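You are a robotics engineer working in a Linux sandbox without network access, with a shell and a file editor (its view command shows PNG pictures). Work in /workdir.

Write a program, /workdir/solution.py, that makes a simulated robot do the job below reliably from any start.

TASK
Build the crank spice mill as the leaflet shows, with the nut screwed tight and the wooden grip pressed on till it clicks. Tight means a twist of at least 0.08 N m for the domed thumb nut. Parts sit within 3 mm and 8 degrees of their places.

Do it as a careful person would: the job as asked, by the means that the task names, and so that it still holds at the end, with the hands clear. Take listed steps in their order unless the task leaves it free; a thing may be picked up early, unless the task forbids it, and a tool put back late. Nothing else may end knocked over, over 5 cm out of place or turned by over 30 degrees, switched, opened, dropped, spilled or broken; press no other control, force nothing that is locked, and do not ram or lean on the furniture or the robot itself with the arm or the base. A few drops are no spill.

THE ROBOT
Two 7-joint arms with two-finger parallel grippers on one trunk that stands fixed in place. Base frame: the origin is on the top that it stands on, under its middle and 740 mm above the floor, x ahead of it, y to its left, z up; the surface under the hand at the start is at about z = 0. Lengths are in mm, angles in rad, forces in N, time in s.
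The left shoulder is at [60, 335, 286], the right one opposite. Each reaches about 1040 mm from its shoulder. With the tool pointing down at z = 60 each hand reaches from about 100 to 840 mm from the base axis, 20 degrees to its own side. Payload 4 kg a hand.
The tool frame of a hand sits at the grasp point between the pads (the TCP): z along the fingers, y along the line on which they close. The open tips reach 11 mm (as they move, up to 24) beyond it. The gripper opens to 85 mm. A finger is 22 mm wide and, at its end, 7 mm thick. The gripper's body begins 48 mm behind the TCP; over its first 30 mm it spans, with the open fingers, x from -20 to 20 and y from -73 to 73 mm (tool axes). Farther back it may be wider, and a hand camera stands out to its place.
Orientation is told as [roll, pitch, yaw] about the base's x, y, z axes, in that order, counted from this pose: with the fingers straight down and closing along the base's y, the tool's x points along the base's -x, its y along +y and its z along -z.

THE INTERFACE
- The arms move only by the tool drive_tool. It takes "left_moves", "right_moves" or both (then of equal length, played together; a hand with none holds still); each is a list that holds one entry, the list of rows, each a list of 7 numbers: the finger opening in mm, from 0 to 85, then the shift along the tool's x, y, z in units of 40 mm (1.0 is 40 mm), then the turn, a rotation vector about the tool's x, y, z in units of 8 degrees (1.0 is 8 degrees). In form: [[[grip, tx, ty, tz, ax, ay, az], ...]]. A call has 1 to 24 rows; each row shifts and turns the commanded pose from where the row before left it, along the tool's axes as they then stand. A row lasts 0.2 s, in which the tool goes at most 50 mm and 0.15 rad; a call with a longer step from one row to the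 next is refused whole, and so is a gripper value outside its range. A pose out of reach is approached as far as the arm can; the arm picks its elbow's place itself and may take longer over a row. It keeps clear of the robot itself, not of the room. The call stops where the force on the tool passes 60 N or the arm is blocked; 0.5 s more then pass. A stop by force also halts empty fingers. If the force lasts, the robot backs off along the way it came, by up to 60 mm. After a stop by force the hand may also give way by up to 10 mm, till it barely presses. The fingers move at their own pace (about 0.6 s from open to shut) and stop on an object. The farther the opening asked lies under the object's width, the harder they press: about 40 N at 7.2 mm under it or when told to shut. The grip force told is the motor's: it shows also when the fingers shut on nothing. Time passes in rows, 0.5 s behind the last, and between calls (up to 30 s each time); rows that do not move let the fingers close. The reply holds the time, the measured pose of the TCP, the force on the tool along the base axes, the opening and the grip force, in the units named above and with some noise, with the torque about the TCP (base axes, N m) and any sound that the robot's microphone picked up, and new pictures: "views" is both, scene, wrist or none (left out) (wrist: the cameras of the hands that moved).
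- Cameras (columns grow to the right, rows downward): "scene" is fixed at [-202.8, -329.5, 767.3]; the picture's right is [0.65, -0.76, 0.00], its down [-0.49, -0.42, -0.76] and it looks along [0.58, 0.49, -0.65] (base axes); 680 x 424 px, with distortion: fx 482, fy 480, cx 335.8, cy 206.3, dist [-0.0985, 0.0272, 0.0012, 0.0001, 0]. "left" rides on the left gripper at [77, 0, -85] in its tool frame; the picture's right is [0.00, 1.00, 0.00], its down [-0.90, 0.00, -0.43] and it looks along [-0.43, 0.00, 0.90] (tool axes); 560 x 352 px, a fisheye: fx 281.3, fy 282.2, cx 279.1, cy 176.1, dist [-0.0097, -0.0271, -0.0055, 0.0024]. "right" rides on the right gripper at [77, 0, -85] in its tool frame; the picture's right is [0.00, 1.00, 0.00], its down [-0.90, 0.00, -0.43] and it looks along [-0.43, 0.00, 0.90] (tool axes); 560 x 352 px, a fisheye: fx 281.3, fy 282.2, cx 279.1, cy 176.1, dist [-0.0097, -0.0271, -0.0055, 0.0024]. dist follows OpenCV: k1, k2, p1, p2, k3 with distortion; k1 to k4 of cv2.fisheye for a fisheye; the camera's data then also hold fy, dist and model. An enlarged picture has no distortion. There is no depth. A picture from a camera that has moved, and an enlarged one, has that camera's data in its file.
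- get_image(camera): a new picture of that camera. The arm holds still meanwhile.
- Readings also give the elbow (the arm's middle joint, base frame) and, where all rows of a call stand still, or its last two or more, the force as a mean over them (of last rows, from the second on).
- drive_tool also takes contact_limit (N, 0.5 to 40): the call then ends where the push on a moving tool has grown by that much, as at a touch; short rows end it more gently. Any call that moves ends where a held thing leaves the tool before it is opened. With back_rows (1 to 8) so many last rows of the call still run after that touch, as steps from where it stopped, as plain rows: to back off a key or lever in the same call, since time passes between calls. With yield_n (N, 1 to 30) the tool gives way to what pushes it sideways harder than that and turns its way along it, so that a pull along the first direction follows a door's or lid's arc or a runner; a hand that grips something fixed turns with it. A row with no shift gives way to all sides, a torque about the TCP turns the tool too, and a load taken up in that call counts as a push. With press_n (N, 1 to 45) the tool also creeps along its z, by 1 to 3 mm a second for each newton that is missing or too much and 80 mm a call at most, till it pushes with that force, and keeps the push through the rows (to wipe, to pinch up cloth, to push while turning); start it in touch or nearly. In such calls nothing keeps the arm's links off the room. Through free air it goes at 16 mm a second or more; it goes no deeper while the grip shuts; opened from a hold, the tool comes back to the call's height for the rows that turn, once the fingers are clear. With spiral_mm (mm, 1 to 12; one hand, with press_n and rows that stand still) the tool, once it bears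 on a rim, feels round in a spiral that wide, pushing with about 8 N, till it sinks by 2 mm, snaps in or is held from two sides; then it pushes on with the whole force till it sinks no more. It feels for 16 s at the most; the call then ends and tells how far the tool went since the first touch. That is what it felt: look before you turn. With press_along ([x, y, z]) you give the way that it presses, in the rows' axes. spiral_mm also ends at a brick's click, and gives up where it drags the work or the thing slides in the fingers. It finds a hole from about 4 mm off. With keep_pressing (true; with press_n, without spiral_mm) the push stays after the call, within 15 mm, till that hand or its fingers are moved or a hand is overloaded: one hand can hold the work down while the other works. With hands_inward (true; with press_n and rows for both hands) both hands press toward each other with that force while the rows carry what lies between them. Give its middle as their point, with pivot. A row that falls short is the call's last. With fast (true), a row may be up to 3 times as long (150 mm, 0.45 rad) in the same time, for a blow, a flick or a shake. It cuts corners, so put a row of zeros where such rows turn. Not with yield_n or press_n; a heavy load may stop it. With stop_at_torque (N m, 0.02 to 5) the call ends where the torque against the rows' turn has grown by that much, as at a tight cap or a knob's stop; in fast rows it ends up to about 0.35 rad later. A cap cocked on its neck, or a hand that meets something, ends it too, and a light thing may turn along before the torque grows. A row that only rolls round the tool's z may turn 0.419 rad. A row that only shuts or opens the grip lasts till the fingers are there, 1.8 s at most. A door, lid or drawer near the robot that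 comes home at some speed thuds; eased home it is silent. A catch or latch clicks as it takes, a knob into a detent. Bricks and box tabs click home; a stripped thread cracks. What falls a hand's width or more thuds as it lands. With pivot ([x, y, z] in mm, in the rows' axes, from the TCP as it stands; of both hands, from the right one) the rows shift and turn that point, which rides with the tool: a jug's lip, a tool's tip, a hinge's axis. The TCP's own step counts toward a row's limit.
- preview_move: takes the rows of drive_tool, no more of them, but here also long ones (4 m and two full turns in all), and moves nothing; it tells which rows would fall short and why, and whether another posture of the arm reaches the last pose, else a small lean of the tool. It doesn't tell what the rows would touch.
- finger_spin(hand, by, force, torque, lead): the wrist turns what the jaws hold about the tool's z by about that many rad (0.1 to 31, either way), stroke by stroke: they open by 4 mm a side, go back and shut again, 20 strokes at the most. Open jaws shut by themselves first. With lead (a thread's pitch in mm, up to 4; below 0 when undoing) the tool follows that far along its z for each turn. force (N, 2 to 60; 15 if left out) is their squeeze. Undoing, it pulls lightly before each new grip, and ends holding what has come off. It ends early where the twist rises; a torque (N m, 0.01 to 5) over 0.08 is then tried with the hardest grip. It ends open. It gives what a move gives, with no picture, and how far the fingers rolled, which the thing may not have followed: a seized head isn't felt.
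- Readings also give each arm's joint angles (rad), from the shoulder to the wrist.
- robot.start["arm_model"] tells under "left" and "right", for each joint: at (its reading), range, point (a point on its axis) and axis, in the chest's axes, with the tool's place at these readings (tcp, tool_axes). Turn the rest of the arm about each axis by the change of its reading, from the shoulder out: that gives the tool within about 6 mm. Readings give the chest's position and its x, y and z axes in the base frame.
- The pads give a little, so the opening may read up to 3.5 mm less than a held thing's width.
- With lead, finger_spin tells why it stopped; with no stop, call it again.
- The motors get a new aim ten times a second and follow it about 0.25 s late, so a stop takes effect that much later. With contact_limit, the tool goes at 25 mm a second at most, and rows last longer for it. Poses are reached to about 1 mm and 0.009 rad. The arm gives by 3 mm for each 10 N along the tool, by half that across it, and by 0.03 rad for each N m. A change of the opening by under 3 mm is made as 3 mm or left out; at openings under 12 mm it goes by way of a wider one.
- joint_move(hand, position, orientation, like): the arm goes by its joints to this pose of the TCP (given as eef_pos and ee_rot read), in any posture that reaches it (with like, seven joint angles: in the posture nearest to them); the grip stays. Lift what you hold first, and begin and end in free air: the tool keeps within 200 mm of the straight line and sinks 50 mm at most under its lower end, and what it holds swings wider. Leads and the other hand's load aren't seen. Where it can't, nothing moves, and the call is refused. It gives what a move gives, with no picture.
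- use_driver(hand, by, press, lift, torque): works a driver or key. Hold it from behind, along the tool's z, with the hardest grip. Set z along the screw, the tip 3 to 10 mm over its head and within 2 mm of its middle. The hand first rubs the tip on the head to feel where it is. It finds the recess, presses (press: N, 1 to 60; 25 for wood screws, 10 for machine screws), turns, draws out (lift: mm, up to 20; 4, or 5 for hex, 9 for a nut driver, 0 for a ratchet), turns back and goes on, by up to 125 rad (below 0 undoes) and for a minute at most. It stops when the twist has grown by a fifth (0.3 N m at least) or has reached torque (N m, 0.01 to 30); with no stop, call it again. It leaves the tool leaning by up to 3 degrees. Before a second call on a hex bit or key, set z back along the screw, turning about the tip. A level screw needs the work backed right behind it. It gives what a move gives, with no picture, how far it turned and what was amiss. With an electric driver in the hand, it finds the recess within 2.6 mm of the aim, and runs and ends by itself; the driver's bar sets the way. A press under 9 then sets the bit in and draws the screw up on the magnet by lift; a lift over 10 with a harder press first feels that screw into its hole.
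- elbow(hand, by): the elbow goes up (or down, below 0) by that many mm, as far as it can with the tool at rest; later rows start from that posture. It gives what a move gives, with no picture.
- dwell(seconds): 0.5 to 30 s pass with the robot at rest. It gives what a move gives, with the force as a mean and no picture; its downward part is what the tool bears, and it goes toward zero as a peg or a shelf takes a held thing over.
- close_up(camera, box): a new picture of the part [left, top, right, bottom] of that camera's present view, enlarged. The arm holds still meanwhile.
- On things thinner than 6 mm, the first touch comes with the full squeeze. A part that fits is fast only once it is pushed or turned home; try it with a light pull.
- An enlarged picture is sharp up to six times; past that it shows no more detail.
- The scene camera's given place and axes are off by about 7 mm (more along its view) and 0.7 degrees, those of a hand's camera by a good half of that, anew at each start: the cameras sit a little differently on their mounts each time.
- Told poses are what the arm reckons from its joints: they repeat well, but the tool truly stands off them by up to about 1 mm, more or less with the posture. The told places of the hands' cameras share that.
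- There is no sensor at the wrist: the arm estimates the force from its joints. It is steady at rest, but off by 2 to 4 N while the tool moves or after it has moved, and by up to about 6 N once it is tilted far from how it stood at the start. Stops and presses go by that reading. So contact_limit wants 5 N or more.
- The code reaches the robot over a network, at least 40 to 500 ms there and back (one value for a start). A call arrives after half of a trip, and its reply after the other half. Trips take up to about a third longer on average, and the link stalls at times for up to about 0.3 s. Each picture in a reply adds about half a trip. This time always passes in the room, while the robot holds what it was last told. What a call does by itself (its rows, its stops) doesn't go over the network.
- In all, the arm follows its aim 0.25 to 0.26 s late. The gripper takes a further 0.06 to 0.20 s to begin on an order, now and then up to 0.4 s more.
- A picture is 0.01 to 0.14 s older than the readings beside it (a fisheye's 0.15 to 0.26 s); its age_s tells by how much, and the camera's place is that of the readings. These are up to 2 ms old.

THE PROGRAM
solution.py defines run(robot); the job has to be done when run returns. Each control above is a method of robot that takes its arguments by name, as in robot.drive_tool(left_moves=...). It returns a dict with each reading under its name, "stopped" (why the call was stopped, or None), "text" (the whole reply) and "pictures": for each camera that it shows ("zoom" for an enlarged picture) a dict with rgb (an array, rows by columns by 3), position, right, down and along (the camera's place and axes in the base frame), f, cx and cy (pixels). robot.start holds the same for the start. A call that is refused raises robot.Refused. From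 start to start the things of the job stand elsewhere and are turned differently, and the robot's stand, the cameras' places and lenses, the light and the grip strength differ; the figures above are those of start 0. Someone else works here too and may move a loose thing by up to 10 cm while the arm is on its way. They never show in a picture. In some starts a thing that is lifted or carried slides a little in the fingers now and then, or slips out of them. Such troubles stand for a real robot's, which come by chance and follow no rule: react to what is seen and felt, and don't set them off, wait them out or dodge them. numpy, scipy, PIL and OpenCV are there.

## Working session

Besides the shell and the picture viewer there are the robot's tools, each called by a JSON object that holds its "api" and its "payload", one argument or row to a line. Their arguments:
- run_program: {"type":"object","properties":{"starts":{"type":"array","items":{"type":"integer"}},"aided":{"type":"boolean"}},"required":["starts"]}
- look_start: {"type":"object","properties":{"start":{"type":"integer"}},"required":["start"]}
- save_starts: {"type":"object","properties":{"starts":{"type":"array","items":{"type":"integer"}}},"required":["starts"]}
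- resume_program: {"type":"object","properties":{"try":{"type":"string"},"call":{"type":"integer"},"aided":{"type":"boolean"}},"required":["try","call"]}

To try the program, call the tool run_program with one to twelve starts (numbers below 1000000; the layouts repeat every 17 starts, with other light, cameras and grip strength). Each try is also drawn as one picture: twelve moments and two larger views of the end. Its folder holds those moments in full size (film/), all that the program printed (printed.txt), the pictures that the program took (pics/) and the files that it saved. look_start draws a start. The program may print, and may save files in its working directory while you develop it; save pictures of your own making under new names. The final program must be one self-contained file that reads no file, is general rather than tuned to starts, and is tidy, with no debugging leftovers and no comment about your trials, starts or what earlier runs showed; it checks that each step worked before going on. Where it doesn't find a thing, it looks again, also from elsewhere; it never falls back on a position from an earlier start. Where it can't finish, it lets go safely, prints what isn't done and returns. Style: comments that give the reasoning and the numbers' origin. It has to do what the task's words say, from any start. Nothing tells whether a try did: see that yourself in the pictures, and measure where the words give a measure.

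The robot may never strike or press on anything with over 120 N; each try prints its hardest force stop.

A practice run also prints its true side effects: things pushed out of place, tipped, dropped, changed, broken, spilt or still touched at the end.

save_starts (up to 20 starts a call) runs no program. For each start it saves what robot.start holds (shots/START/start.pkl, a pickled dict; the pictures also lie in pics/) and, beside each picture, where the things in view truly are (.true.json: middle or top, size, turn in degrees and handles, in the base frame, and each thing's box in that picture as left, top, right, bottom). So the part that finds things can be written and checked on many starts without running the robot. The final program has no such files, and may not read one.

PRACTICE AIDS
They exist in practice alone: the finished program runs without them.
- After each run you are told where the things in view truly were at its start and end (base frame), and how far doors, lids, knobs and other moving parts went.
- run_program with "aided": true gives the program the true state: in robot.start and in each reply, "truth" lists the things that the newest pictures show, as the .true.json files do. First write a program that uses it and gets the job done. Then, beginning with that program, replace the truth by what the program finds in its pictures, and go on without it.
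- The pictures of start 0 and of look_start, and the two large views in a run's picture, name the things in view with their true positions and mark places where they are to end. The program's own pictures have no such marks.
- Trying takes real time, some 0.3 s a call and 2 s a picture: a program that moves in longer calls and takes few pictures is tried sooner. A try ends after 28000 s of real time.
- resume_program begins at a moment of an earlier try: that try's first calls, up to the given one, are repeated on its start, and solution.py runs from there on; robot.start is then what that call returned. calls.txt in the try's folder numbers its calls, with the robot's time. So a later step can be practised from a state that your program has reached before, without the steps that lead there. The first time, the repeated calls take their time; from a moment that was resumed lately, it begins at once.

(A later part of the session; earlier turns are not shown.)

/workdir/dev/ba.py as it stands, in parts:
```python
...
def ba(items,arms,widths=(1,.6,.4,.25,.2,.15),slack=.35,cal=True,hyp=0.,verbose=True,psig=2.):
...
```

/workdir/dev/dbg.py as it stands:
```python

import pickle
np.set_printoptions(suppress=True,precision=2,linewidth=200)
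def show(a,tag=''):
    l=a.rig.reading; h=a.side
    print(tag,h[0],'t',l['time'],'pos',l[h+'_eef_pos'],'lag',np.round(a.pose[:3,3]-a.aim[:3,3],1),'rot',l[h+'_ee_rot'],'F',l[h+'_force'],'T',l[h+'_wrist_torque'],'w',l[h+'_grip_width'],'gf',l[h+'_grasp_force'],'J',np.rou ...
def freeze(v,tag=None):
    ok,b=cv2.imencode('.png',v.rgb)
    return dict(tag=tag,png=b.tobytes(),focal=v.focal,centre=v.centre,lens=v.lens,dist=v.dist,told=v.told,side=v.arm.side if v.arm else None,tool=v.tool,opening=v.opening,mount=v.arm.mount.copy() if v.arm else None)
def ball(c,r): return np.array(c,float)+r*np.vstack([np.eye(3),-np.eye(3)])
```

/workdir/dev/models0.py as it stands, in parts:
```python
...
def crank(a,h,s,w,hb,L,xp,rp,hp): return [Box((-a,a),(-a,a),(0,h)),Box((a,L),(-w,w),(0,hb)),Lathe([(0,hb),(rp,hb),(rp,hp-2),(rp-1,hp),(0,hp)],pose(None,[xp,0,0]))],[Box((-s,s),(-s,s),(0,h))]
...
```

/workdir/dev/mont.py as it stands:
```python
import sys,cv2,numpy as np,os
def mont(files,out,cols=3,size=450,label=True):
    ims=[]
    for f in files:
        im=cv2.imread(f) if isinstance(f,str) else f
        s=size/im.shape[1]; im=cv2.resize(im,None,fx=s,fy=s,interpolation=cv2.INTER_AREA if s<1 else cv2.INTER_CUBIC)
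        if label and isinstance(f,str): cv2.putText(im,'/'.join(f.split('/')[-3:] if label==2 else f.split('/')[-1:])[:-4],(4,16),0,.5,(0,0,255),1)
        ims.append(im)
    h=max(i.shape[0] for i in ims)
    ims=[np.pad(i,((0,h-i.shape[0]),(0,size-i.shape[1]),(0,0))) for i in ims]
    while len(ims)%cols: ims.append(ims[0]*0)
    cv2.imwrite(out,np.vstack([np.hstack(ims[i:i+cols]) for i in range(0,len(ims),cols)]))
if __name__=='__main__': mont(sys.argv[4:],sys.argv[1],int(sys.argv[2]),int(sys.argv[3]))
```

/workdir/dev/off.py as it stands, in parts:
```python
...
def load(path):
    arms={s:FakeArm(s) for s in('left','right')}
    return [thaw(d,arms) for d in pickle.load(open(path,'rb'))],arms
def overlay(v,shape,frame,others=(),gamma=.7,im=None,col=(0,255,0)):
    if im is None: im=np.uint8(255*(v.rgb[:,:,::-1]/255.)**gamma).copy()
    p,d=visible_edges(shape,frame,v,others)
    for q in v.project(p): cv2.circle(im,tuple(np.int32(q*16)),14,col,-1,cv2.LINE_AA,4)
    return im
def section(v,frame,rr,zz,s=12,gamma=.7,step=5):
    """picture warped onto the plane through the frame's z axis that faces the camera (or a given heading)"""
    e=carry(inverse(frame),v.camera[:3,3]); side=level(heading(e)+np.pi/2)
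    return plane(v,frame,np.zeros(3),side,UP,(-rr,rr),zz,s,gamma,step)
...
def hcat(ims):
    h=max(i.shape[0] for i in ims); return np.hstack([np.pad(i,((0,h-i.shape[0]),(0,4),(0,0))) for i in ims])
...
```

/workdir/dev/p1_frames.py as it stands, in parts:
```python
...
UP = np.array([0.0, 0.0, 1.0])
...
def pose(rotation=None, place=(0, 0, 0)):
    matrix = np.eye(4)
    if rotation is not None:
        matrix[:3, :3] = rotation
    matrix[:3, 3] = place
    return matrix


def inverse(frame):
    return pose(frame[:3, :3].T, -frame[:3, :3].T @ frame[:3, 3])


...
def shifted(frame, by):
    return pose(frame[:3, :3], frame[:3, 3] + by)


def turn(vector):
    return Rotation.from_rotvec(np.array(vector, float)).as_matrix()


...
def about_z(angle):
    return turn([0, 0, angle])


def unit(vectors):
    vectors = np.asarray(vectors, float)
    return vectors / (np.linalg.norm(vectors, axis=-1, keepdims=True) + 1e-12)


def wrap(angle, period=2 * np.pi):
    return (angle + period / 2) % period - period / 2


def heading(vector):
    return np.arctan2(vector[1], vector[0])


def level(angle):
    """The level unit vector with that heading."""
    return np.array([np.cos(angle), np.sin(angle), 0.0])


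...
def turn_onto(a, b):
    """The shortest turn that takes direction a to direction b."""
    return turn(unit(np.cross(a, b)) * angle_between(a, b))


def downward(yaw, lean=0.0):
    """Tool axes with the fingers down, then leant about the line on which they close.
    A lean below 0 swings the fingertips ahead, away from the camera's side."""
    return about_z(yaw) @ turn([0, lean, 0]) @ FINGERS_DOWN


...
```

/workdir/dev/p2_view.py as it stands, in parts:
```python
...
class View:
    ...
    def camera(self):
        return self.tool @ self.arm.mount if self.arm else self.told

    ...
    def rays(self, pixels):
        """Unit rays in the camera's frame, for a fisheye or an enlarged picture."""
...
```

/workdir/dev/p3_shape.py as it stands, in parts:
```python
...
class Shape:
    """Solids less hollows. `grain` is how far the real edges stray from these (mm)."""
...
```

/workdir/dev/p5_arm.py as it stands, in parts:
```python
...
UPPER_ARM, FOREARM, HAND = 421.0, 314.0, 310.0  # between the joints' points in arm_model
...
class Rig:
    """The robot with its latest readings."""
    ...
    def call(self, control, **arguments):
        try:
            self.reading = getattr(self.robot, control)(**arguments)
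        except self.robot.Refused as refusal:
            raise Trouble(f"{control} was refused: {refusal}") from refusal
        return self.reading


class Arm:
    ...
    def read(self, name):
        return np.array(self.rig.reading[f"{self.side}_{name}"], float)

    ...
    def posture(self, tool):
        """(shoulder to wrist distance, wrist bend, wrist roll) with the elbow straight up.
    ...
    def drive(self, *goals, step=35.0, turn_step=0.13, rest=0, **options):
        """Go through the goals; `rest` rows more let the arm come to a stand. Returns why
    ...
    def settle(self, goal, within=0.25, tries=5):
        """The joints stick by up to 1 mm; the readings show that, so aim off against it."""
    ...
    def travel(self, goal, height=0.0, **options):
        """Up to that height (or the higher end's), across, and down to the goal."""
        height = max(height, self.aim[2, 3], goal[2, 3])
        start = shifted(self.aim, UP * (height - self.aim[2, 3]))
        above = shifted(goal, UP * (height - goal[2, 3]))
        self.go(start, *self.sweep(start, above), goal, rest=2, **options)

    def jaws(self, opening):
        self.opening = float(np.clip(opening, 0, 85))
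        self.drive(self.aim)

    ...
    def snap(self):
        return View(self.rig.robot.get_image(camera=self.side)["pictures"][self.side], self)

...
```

View /tmp/a.png

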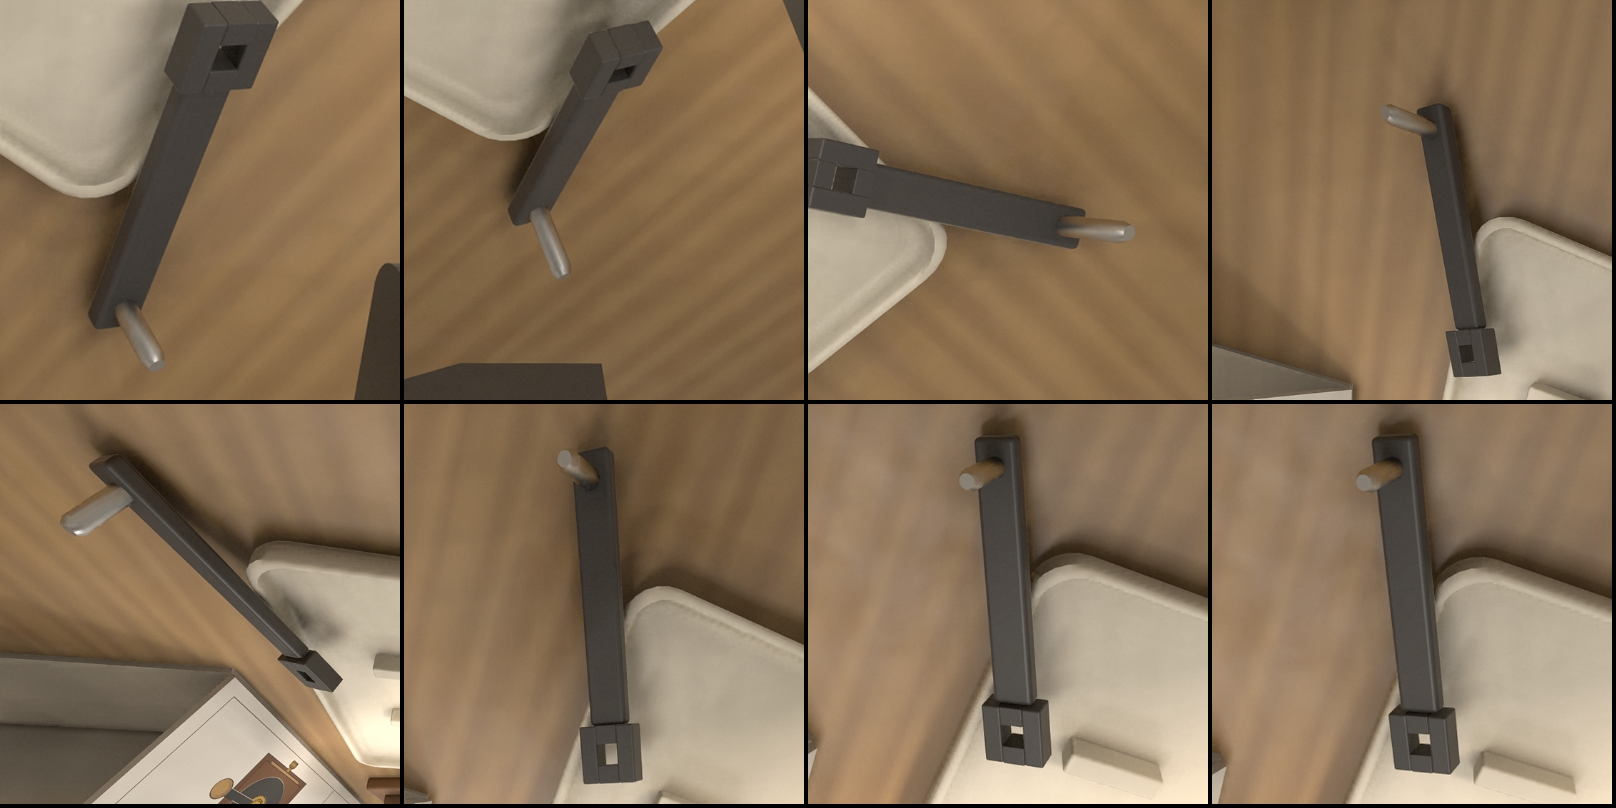

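```bash
cd /workdir; python3 - <<'E'
exec(open('dev/off.py').read())
V,arms=load('runs/005_start0/D.pkl')
mont([V[i].rgb[:,:,::-1].copy() for i in (0,40,49,61,69,70)],'/tmp/b.png',3,560)
E
python3 dev/mont.py /tmp/c.png 4 400 runs/003_start0/L{1,2,3,4,5,6,7,8,9,10,11,12}.png
```

```text
(no output)
```

View /tmp/b.png

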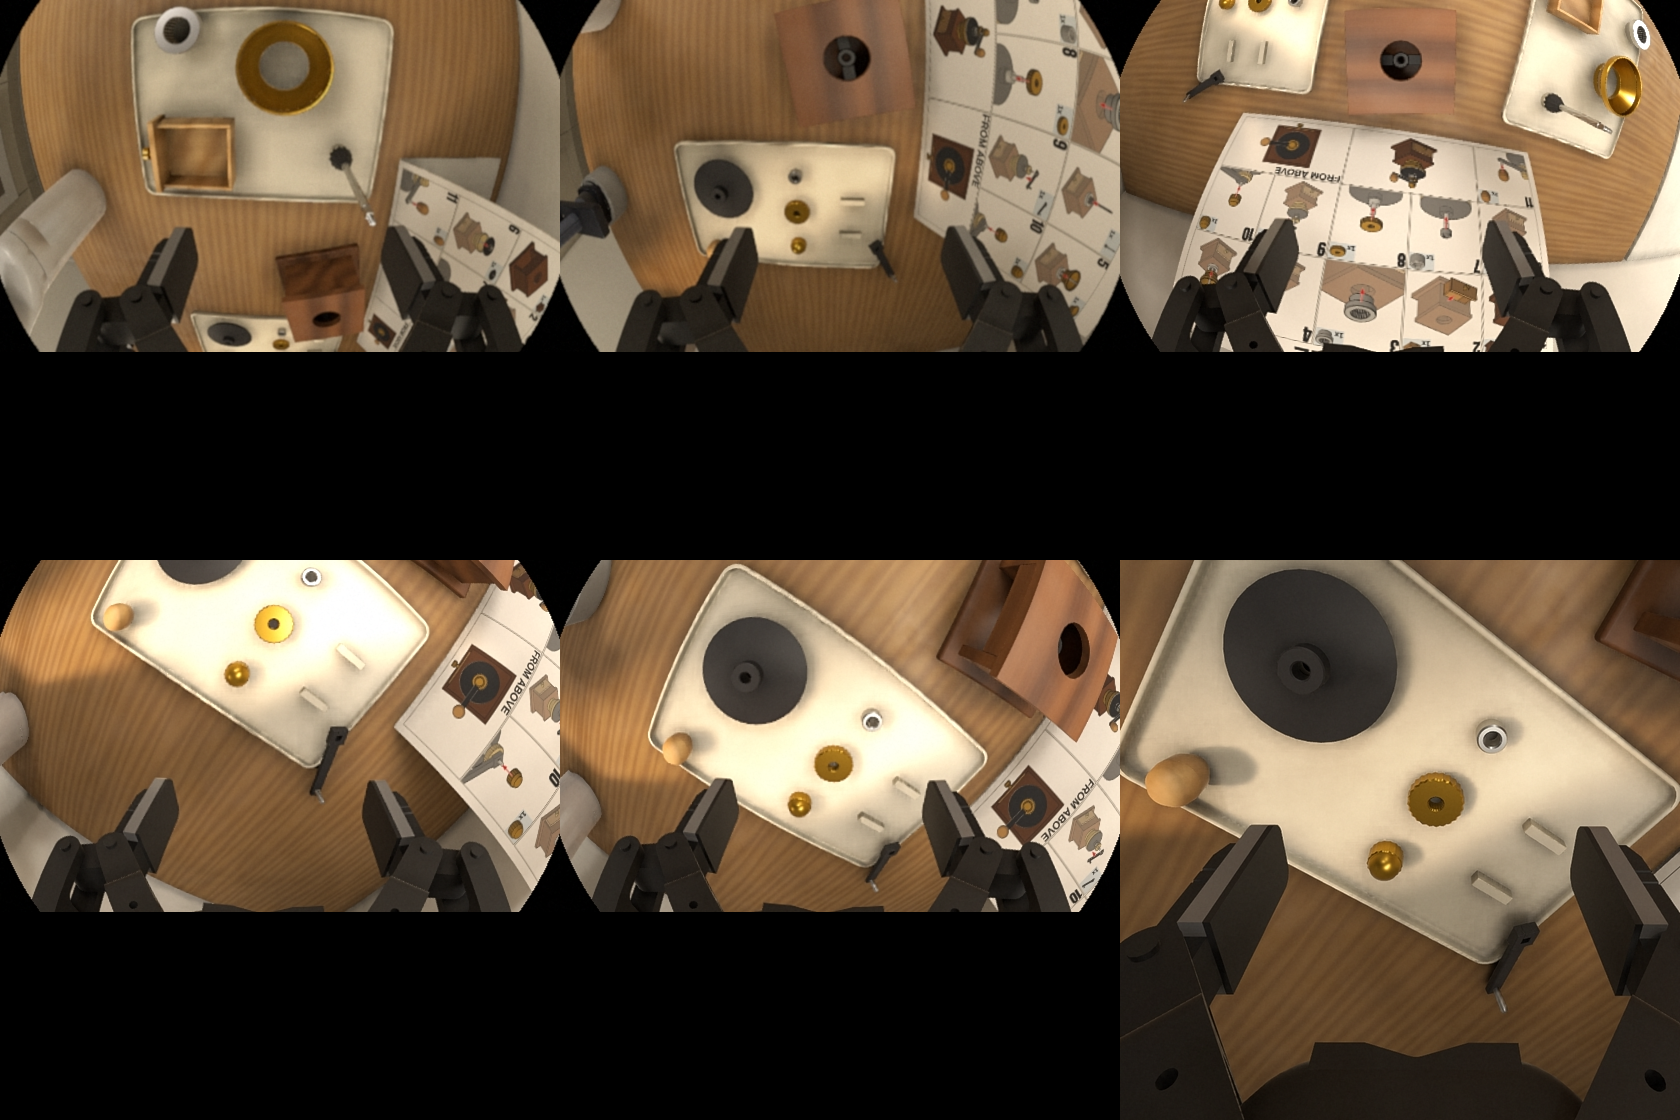

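View /tmp/c.png

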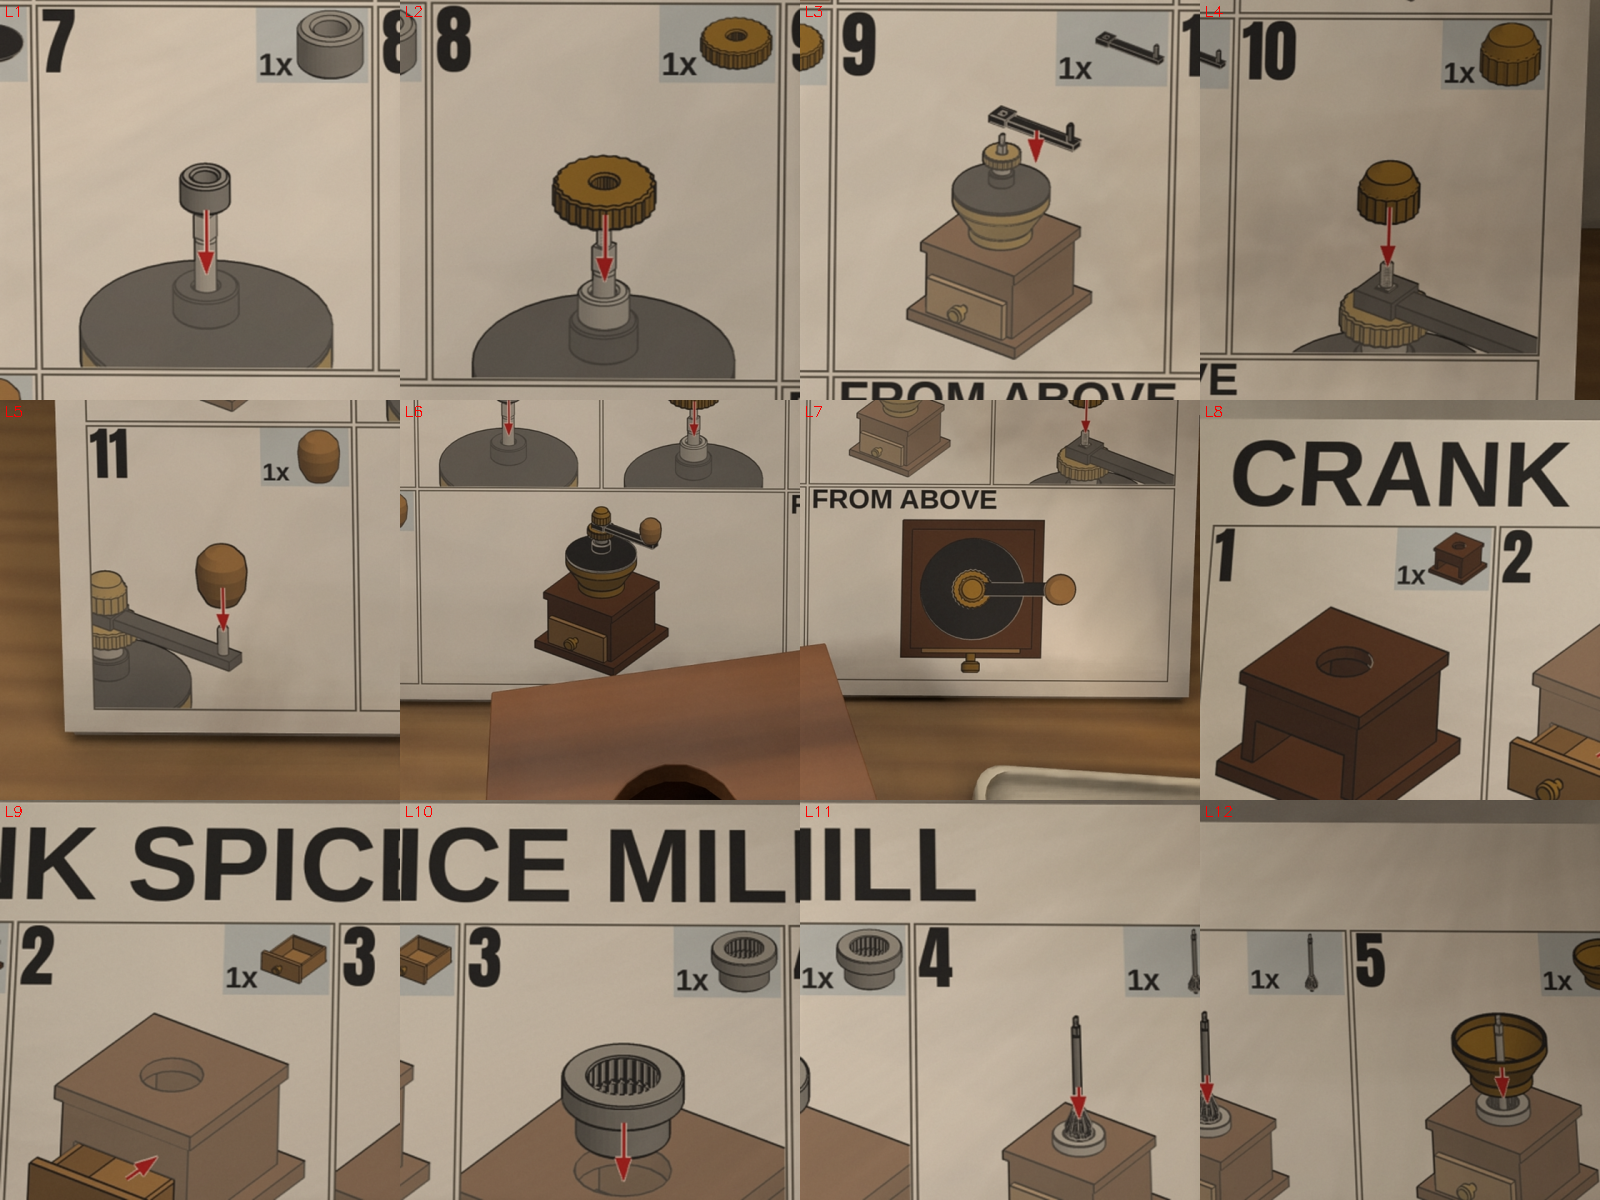

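```bash
cd /workdir; cat > dev/exp.py <<'E'
def run(robot):
    rig=Rig(robot); D=[]
    T={t['name']:t for t in robot.start['truth']}
    L,R=rig.left,rig.right
    def off(a):
        t=a.pose; span=t[:3,3]-HAND*t[:3,2]-a.shoulder
        return float((a.read('elbow')-a.shoulder)@level(heading(span)+np.pi/2))
    def sh(a,tag): show(a,tag); print('    elbow',a.read('elbow'),'off',round(off(a)))
    print(robot.start['arm_model']['right'])
    L.travel(pose(downward(0),[400,330,280])); sh(L,'park')
    R.travel(pose(downward(0),[380,-200,250])); sh(R,'a')
    print(rig.call('elbow',hand='right',by=200)['text'][:200]); sh(R,'elbow')
    R.travel(pose(downward(2.5),[380,-200,250])); sh(R,'yaw 2.5')
    print(rig.call('elbow',hand='right',by=200)['text'][:200]); sh(R,'elbow')
    R.drive(pose(downward(0),[380,-200,250]),turn_step=.41); sh(R,'roll 0')
    R.drive(pose(downward(-2),[380,-200,250]),turn_step=.41); sh(R,'roll -2')
    print(rig.call('elbow',hand='right',by=200)['text'][:200]); sh(R,'elbow')
    q=R.read('joint angles'); q[2]=q[4]=0; q[6]=0
    print(rig.call('joint_move',hand='right',position=[350,-100,250],orientation=[0,0,1.0],like=q.tolist())['text'][:200]); R.aim=R.pose; sh(R,'jm')
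    b=T['mill body']; c=np.array([*b['centre'][:2],0.]); yaw=np.radians(b['yaw'])
    need=wrap(-np.pi/2-yaw); print('need',need)
    best=None
    for k in range(8):
        side=yaw+k//2*np.pi/2; ty=side+np.pi/2+np.pi*(k%2)
        g=pose(downward(ty),c+level(side)*35.6+UP*(68+21))
        r=R.posture(g)[2]; s=max(abs(r),abs(r+need))
        if best is None or s<best[0]: best=(s,g,ty)
    s,g,ty=best; print(best)
    R.jaws(54)
    R.travel(shifted(g,UP*45),200); R.settle(shifted(g,UP*45)); sh(R,'above')
    print(R.drive(g,step=10,contact_limit=8)); sh(R,'down'); D.append(freeze(R.snap(),'w'))
    R.jaws(0); sh(R,'shut'); D.append(freeze(R.snap(),'w'))
    C=pose(None,c); g=R.aim
    for u in (.5,1):
        path=[C@pose(about_z(need*x))@inverse(C)@g for x in np.linspace(u-.5,u,13)[1:]]
        print(R.drive(*path,rest=1)); sh(R,'turned')
    D.append(freeze(R.snap(),'w'))
    R.jaws(54); R.drive(shifted(R.aim,UP*100)); sh(R,'up')
    print(rig.call('elbow',hand='right',by=200)['text'][:200]); sh(R,'elbow')
    print([t for t in robot.get_image(camera='right')['truth'] if t['name']=='mill body'])
    pickle.dump(D,open('D.pkl','wb'))
E
cat dev/p1_frames.py dev/p2_view.py dev/p5_arm.py dev/dbg.py dev/exp.py > solution.py
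```

```text
(no output)
```

{"api": "run_program", "payload": {
  "starts": [1],
  "aided": true
}}

```text
start 1: the program ran to its end; ended at 61 s after 29 calls; force stops 0; side effects: none; picture: runs/006_start1/film.png
truly, at the start (base frame, mm): mill body middle [353.0, -101.0, 43.0], turned 40.0 degrees; grounds drawer middle [254.0, 119.0, 24.0], turned -98.0 degrees; ring burr middle [266.0, 237.0, 19.0], turned -159.0 degrees; burr spindle middle [433.0, 96.0, 78.0], turned -98.0 degrees; brass hopper middle [377.0, 204.0, 29.0], turned -98.0 degrees; hopper cover middle [240.0, -328.0, 17.0], turned -86.0 degrees; spacer collar middle [343.0, -296.0, 10.0], turned -86.0 degrees; setting ring middle [347.0, -351.0, 9.0], turned -86.0 degrees; crank arm middle [448.0, -293.0, 20.0], turned -96.0 degrees; domed thumb nut middle [351.0, -408.0, 14.0], turned -86.0 degrees; crank grip middle [222.0, -413.0, 21.0], turned 115.0 degrees; crank tray middle [322.0, -352.0, 7.0], turned -86.0 degrees; leaflet middle [640.0, -129.0, 133.0], turned -88.0 degrees; burr tray middle [340.0, 158.0, 8.0], turned -98.0 degrees
truly, at the end (base frame, mm): mill body middle [351.0, -100.0, 43.0], turned -90.0 degrees; grounds drawer middle [254.0, 119.0, 24.0], turned -98.0 degrees; ring burr middle [266.0, 237.0, 19.0], turned -159.0 degrees; burr spindle middle [433.0, 96.0, 78.0], turned -98.0 degrees; brass hopper middle [377.0, 204.0, 29.0], turned -98.0 degrees; hopper cover middle [240.0, -328.0, 17.0], turned -86.0 degrees; spacer collar middle [343.0, -296.0, 10.0], turned -86.0 degrees; setting ring middle [347.0, -351.0, 9.0], turned -86.0 degrees; crank arm middle [448.0, -293.0, 20.0], turned -96.0 degrees; domed thumb nut middle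 [351.0, -408.0, 14.0], turned -86.0 degrees; crank grip middle [222.0, -413.0, 21.0], turned 115.0 degrees; crank tray middle [322.0, -352.0, 7.0], turned -86.0 degrees; leaflet middle [640.0, -129.0, 133.0], turned -88.0 degrees; burr tray middle [340.0, 158.0, 8.0], turned -98.0 degrees
-100.2, 249.9] lag [0. 0. 0.] rot [-0.002, 0.0, 0.998] F [-1.1, 0.4, 1.8] T [-0.16, -0.13, 0.16] w 85.2 gf 0.1 J [ 1.52  0.32  1.12  1.84 -0.31  1.17 -2.44] stop None
    elbow [  76.  -191.9  683.1] off 99
need -2.2689280275926285
(np.float64(1.6003495715476277), array([[ -0.64,   0.77,   0.  , 380.27],
       [  0.77,   0.64,   0.  , -78.12],
       [  0.  ,   0.  ,  -1.  ,  89.  ],
       [  0.  ,   0.  ,   0.  ,   1.  ]]), np.float64(5.410520681182422))
above r t 43.9 pos [379.8, -78.3, 133.8] lag [-0.7  0.6 -0.3] rot [0.002, -0.002, -0.87] F [-1.5, -3.6, 0.4] T [0.57, -0.26, 0.07] w 54.0 gf 0.2 J [ 0.78  0.45  0.16  1.91 -0.09  0.79  1.7 ] stop None
    elbow [ 195.  -205.2  663.9] off 15
None
down r t 46.4 pos [380.3, -77.9, 89.0] lag [0.  0.2 0. ] rot [0.002, -0.002, -0.871] F [-0.4, -1.6, 0.6] T [0.21, 0.1, 0.11] w 54.0 gf 0.1 J [ 0.78  0.54  0.16  1.95 -0.13  0.66  1.73] stop None
    elbow [ 218.  -181.8  647. ] off 19
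shut r t 48.3 pos [380.1, -77.9, 89.3] lag [-0.2  0.2  0.3] rot [0.003, -0.002, -0.871] F [-0.6, -2.3, 0.5] T [0.43, 0.12, 0.07] w 33.1 gf 26.9 J [ 0.78  0.54  0.16  1.96 -0.13  0.66  1.72] stop None
    elbow [ 217.  -182.8  646.9] off 19
None
turned r t 52.5 pos [385.3, -116.6, 88.2] lag [ 0.  -0.6 -0.8] rot [0.01, 0.002, -2.007] F [-1.2, 0.2, -1.0] T [-0.18, -0.23, 0.12] w 33.1 gf 26.4 J [ 0.92  0.53  0.47  2.03 -0.37  0.65  0.92] stop None
    elbow [ 196.1 -161.1  647.1] off 66
None
turned r t 55.7 pos [351.8, -136.0, 88.6] lag [-1.2  0.6 -0.4] rot [0.005, -0.004, -3.14] F [-0.5, -1.1, -1.8] T [0.05, -0.12, 0.0] w 33.1 gf 26.6 J [ 1.17  0.55  0.8   2.15 -0.62  0.7   0.06] stop None
    elbow [ 155.  -126.9  642. ] off 116
up r t 59.1 pos [352.2, -137.0, 188.8] lag [-0.8 -0.4 -0.2] rot [-0.002, 0.002, -3.141] F [0.1, -0.5, -0.9] T [-0.05, -0.09, -0.06] w 53.5 gf 0.1 J [ 1.36  0.35  1.    2.02 -0.36  0.96 -0.17] stop None
    elbow [ 100.2 -187.1  680.1] off 97
time: 60.4
left_eef_pos: [399.9, 329.8, 280.3]
left_ee_rot: [0.0, 0.0, 0.0]
left_force: [-0.7, -1.7, -0.2]
left_wrist_torque: [0.24, -0.1, -0.03]
left_grip_width: 85.2
left_grasp_force: 0.0
left_joint
elbow r t 60.4 pos [352.0, -136.1, 188.8] lag [-1.   0.5 -0.2] rot [0.0, 0.0, -3.141] F [0.0, 0.0, -0.6] T [-0.1, -0.05, -0.02] w 53.5 gf 0.0 J [ 1.25  0.31  0.84  2.01 -0.28  0.94 -0.26] stop None
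    elbow [ 109.1 -207.1  684.9] off 76
[{'name': 'mill body', 'centre': [351.0, -100.0, 43.0], 'size': [125.0, 125.0, 86.0], 'yaw': -90.0, 'tilt': 0, 'foot_top_z': [0.0, 86.0]}]
```

```bash
cd /workdir; grep -v '^left_\|^time' runs/006_start1/printed.txt | head -24; cat runs/006_start1/calls.txt | tail -32 | cut -c1-150
```

```text
{'at': [2.07642, -0.53337, 1.2699, 1.73643, 0.50702, 1.57621, 2.29493], 'range': [[-3.05433, 3.05433], [-2.19911, 2.19911], [-3.05433, 3.05433], [0.03491, 2.53073], [-3.05433, 3.05433], [-2.04204, 2.04204], [-3.05433, 3.05433]], 'point': [[60.0, -330.0, -128.3], [64.7, -327.4, 0.0], [122.1, -417.9, 181.2], [169.7, -507.8, 365.5], [303.4, -347.8, 369.9], [373.4, -268.3, 370.6], [373.4, -268.0, 203.2]], 'axis': [[0.0, 0.0, 1.0], [-0.8749, -0.4843, 0.0], [-0.2462, 0.4448, -0.8611], [-0.6576, 0.5761, 0.4856], [-0.6617, -0.7497, -0.0066], [-0.7498, 0.6617, 0.0], [-0.0008, -0.0009, 1.0]], 'slides': [False, False, False, False, False, False, False], 'tcp': [373.5, -267.9, 61.1], 'tool_axes': [[-1.0, -0.001, -0.0008], [-0.001, 1.0, 0.0009], [0.0008, 0.0009, -1.0]]}
park l t 4.4 pos [399.9, 329.9, 280.1] lag [-0.1 -0.1  0.1] rot [0.0, 0.0, 0.0] F [-0.8, -1.8, -0.3] T [0.23, -0.1, -0.04] w 85.2 gf 0.0 J [-0.7   0.18 -0.81  1.81  0.14  1.21  2.99] stop None
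    elbow [110.1 381.9 700. ] off 48
a r t 6.8 pos [379.5, -200.2, 249.9] lag [-0.5 -0.2 -0.1] rot [0.0, 0.0, 0.002] F [-2.5, -2.0, -0.1] T [0.3, -0.3, 0.15] w 85.2 gf 0.2 J [ 2.42 -0.55  1.58  1.92  0.57  1.27  2.12] stop None
    elbow [ 228.  -460.9  649.2] off -185
elbow r t 8.7 pos [379.6, -200.0, 250.1] lag [-0.4  0.   0.1] rot [0.0, -0.002, 0.002] F [-2.5, -2.7, -1.4] T [0.44, -0.36, 0.01] w 85.2 gf 0.1 J [ 2.58 -0.25  2.05  1.91  0.25  1.12  2.52] stop None
    elbow [ 153.  -371.1  694.9] off -74
yaw 2.5 r t 17.1 pos [379.8, -200.4, 249.9] lag [-0.2 -0.4 -0.1] rot [-0.002, -0.002, 2.501] F [-0.8, -0.5, -0.6] T [0.1, -0.16, 0.09] w 85.2 gf 0.0 J [ 2.7  -0.21  2.24  1.91  0.18  1.11 -1.18] stop None
    elbow [ 141.1 -350.   698.9] off -49
elbow r t 18.0 pos [379.8, -200.4, 249.8] lag [-0.2 -0.4 -0.2] rot [-0.002, -0.002, 2.501] F [-0.7, -0.5, -0.4] T [0.12, -0.16, 0.09] w 85.2 gf 0.0 J [ 2.7  -0.21  2.24  1.91  0.18  1.11 -1.18] stop None
    elbow [ 141.1 -350.   698.9] off -49
roll 0 r t 20.7 pos [380.3, -201.3, 250.7] lag [ 0.3 -1.3  0.7] rot [0.002, 0.0, 0.48] F [-0.3, 0.9, 2.2] T [-0.29, 0.09, 0.06] w 85.2 gf 0.1 J [ 3.06 -0.16  2.69  1.9   0.08  1.1  -3.06] stop None
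    elbow [ 124.9 -317.9  702.1] off -13
roll -2 r t 21.6 pos [380.5, -202.5, 250.5] lag [ 0.5 -2.5  0.5] rot [0.008, -0.003, 0.466] F [-0.6, 0.4, 2.0] T [-0.1, -0.05, 0.09] w 85.2 gf 0.0 J [ 3.05 -0.16  2.69  1.9   0.07  1.1  -3.06] stop None
    elbow [ 124.1 -318.   702.1] off -13
elbow r t 22.5 pos [380.6, -202.5, 250.4] lag [ 0.6 -2.5  0.4] rot [0.009, -0.003, 0.468] F [-0.6, 0.3, 2.0] T [-0.11, -0.06, 0.1] w 85.2 gf 0.0 J [ 3.05 -0.16  2.69  1.9   0.07  1.1  -3.06] stop None
    elbow [ 124.1 -318.   702.1] off -13
jm r t 27.3 pos [350.2, -100.2, 249.9] lag [0. 0. 0.] rot [-0.002, 0.0, 0.998] F [-1.1, 0.4, 1.8] T [-0.16, -0.13, 0.16] w 85.2 gf 0.1 J [ 1.52  0.32  1.12  1.84 -0.31  1.17 -2.44] stop None
    elbow [  76.  -191.9  683.1] off 99
need -2.2689280275926285
(np.float64(1.6003495715476277), array([[ -0.64,   0.77,   0.  , 380.27],
       [  0.77,   0.64,   0.  , -78.12],
       [  0.  ,   0.  ,  -1.  ,  89.  ],
       [  0.  ,   0.  ,   0.  ,   1.  ]]), np.float64(5.410520681182422))
1 4.4 s drive_tool
2 6.8 s drive_tool
3 8.7 s elbow
4 14.1 s drive_tool
5 17.1 s drive_tool
6 18.0 s elbow
7 20.7 s drive_tool
8 21.6 s drive_tool
9 22.5 s elbow
10 27.3 s joint_move
11 28.5 s drive_tool
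12 34.0 s drive_tool
13 38.6 s drive_tool
14 39.6 s drive_tool
15 40.7 s drive_tool
16 41.7 s drive_tool
17 42.9 s drive_tool
18 43.9 s drive_tool
19 46.4 s drive_tool
20 46.5 s get_image
21 48.3 s drive_tool
22 48.4 s get_image
23 52.5 s drive_tool
24 55.7 s drive_tool
25 55.8 s get_image
26 57.9 s drive_tool
27 59.1 s drive_tool
28 60.4 s elbow
29 60.5 s get_image
```

```bash
cd /workdir; cat > /tmp/g4.py <<'E'
exec(open('/workdir/dev/off.py').read()); exec(open('/workdir/dev/ba.py').read()); exec(open('/workdir/dev/models0.py').read())
V,arms=load('runs/005_start0/D.pkl'); M,G=pickle.load(open('/tmp/G.pkl','rb'))
for s in arms: arms[s].mount=M[s]
print({s:np.round(M[s],5).tolist() for s in M})
by=lambda t:[v for v in V if v.tag==t]
def tri(obs):
    A=np.zeros((3,3));b=np.zeros(3)
    for i,px in obs:
        v=V[i]; d=v.camera[:3,:3]@v.rays(np.array(px,float)); P=np.eye(3)-np.outer(d,d); A+=P; b+=P@v.camera[:3,3]
    return np.linalg.solve(A,b)
k=1.4
tip=tri([(68,(157*k,365*k)),(84,((1128-808)*k,233*k)),(107,((566-404)*k,(459-404)*k)),(108,((967-808)*k,(481-404)*k))])
eye=tri([(68,(230*k,56*k)),(84,((843-808)*k,177*k)),(107,((608-404)*k,(754-404)*k)),(108,((1014-808)*k,(736-404)*k))])
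print(tip,eye,np.linalg.norm(tip-eye))
p=dict(a=9,h=8,s=3.2,w=6,hb=6,L=86,xp=80,rp=2.5,hp=24)
sh=Shape(*crank(**p),spacing=1.5)
best=None
u=unit(tip-eye); a=unit([80,0,16])
for roll in np.arange(-.6,.61,.15):
    R0=about_z(heading(u)); R0=turn_onto(R0@a,u)@R0; R0=turn(u*roll)@R0
    F=pose(R0,eye-R0@[0,0,8]); f=fit(sh,F,by('crank arm'),range(6),doubt=2)
    print(round(roll,2),round(f.share,2),f.frame[:3,3],np.degrees(Rotation.from_matrix(f.frame[:3,:3]).as_euler('xyz')))
    if best is None or f.share>best.share: best=f
it=dict(name='crank',make=crank,params={a:float(b) for a,b in p.items()},frame=best.frame,free=range(6),views=by('crank arm'),sp=.97)
ba([it],arms,widths=(1,.6,.4,.3,.2,.15,.15),cal=False)
mont([overlay(v,it['shape'],it['frame']) for v in it['views']],'/tmp/a.png',4,420)
pickle.dump(it['frame'],open('/tmp/crankF.pkl','wb'))
F=G['tip'][0]
cv2.imwrite('/tmp/b.png',hcat([section(v,F,22,(-8,55),s=8) for v in by('cone')[1:]]))
E
python3 /tmp/g4.py
```

```text
{'left': [[-0.00664, -0.9023, -0.43115, 78.91759], [0.99997, -0.00383, -0.00737, -4.02634], [0.005, -0.43119, 0.9023, -84.57169], [0.0, 0.0, 0.0, 1.0]], 'right': [[0.00492, -0.90446, -0.42663, 75.29078], [0.99999, 0.00414, 0.00277, 3.80689], [-0.00074, -0.42664, 0.90447, -86.34743], [0.0, 0.0, 0.0, 1.0]]}
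[ 509.47 -156.52   26.32] [474.4  -85.    25.38] 79.66509130728203
-0.6 0.48 [471.37 -84.94  18.28] [-21.31  11.01 -67.99]
-0.45 0.46 [471.45 -84.9   18.21] [-21.38  11.09 -67.95]
-0.3 0.46 [471.46 -84.89  18.2 ] [-21.3   11.11 -67.93]
-0.15 0.46 [471.47 -84.88  18.22] [-21.29  11.13 -67.91]
0.0 0.46 [471.31 -85.    18.26] [-22.3   10.95 -67.95]
0.15 0.24 [472.25 -84.37  18.37] [ -9.35  12.35 -64.73]
0.3 0.14 [474.09 -82.76  17.41] [ 20.5   10.33 -58.68]
0.45 0.14 [474.14 -82.81  17.5 ] [ 21.29  10.77 -58.32]
0.6 0.13 [475.7  -82.61  18.46] [ 31.    10.09 -57.53]
left [-4.03 -1.92 -0.44] [-0.2  -7.37  3.84] sd [0. 0. 0. 0. 0. 0.] slack rms None
right [ 3.81  2.12 -0.48] [ 4.83  2.78 -4.13] sd [0. 0. 0. 0. 0. 0.] slack rms [0.15 0.23 0.12]
crank [471.75 -84.98  18.93] [-19.89  10.61 -67.88] share 0.65 a=8.94 h=7.21 s=3.32 w=5.76 hb=4.72 L=85.88 xp=77.98 rp=2.98 hp=23.70
```

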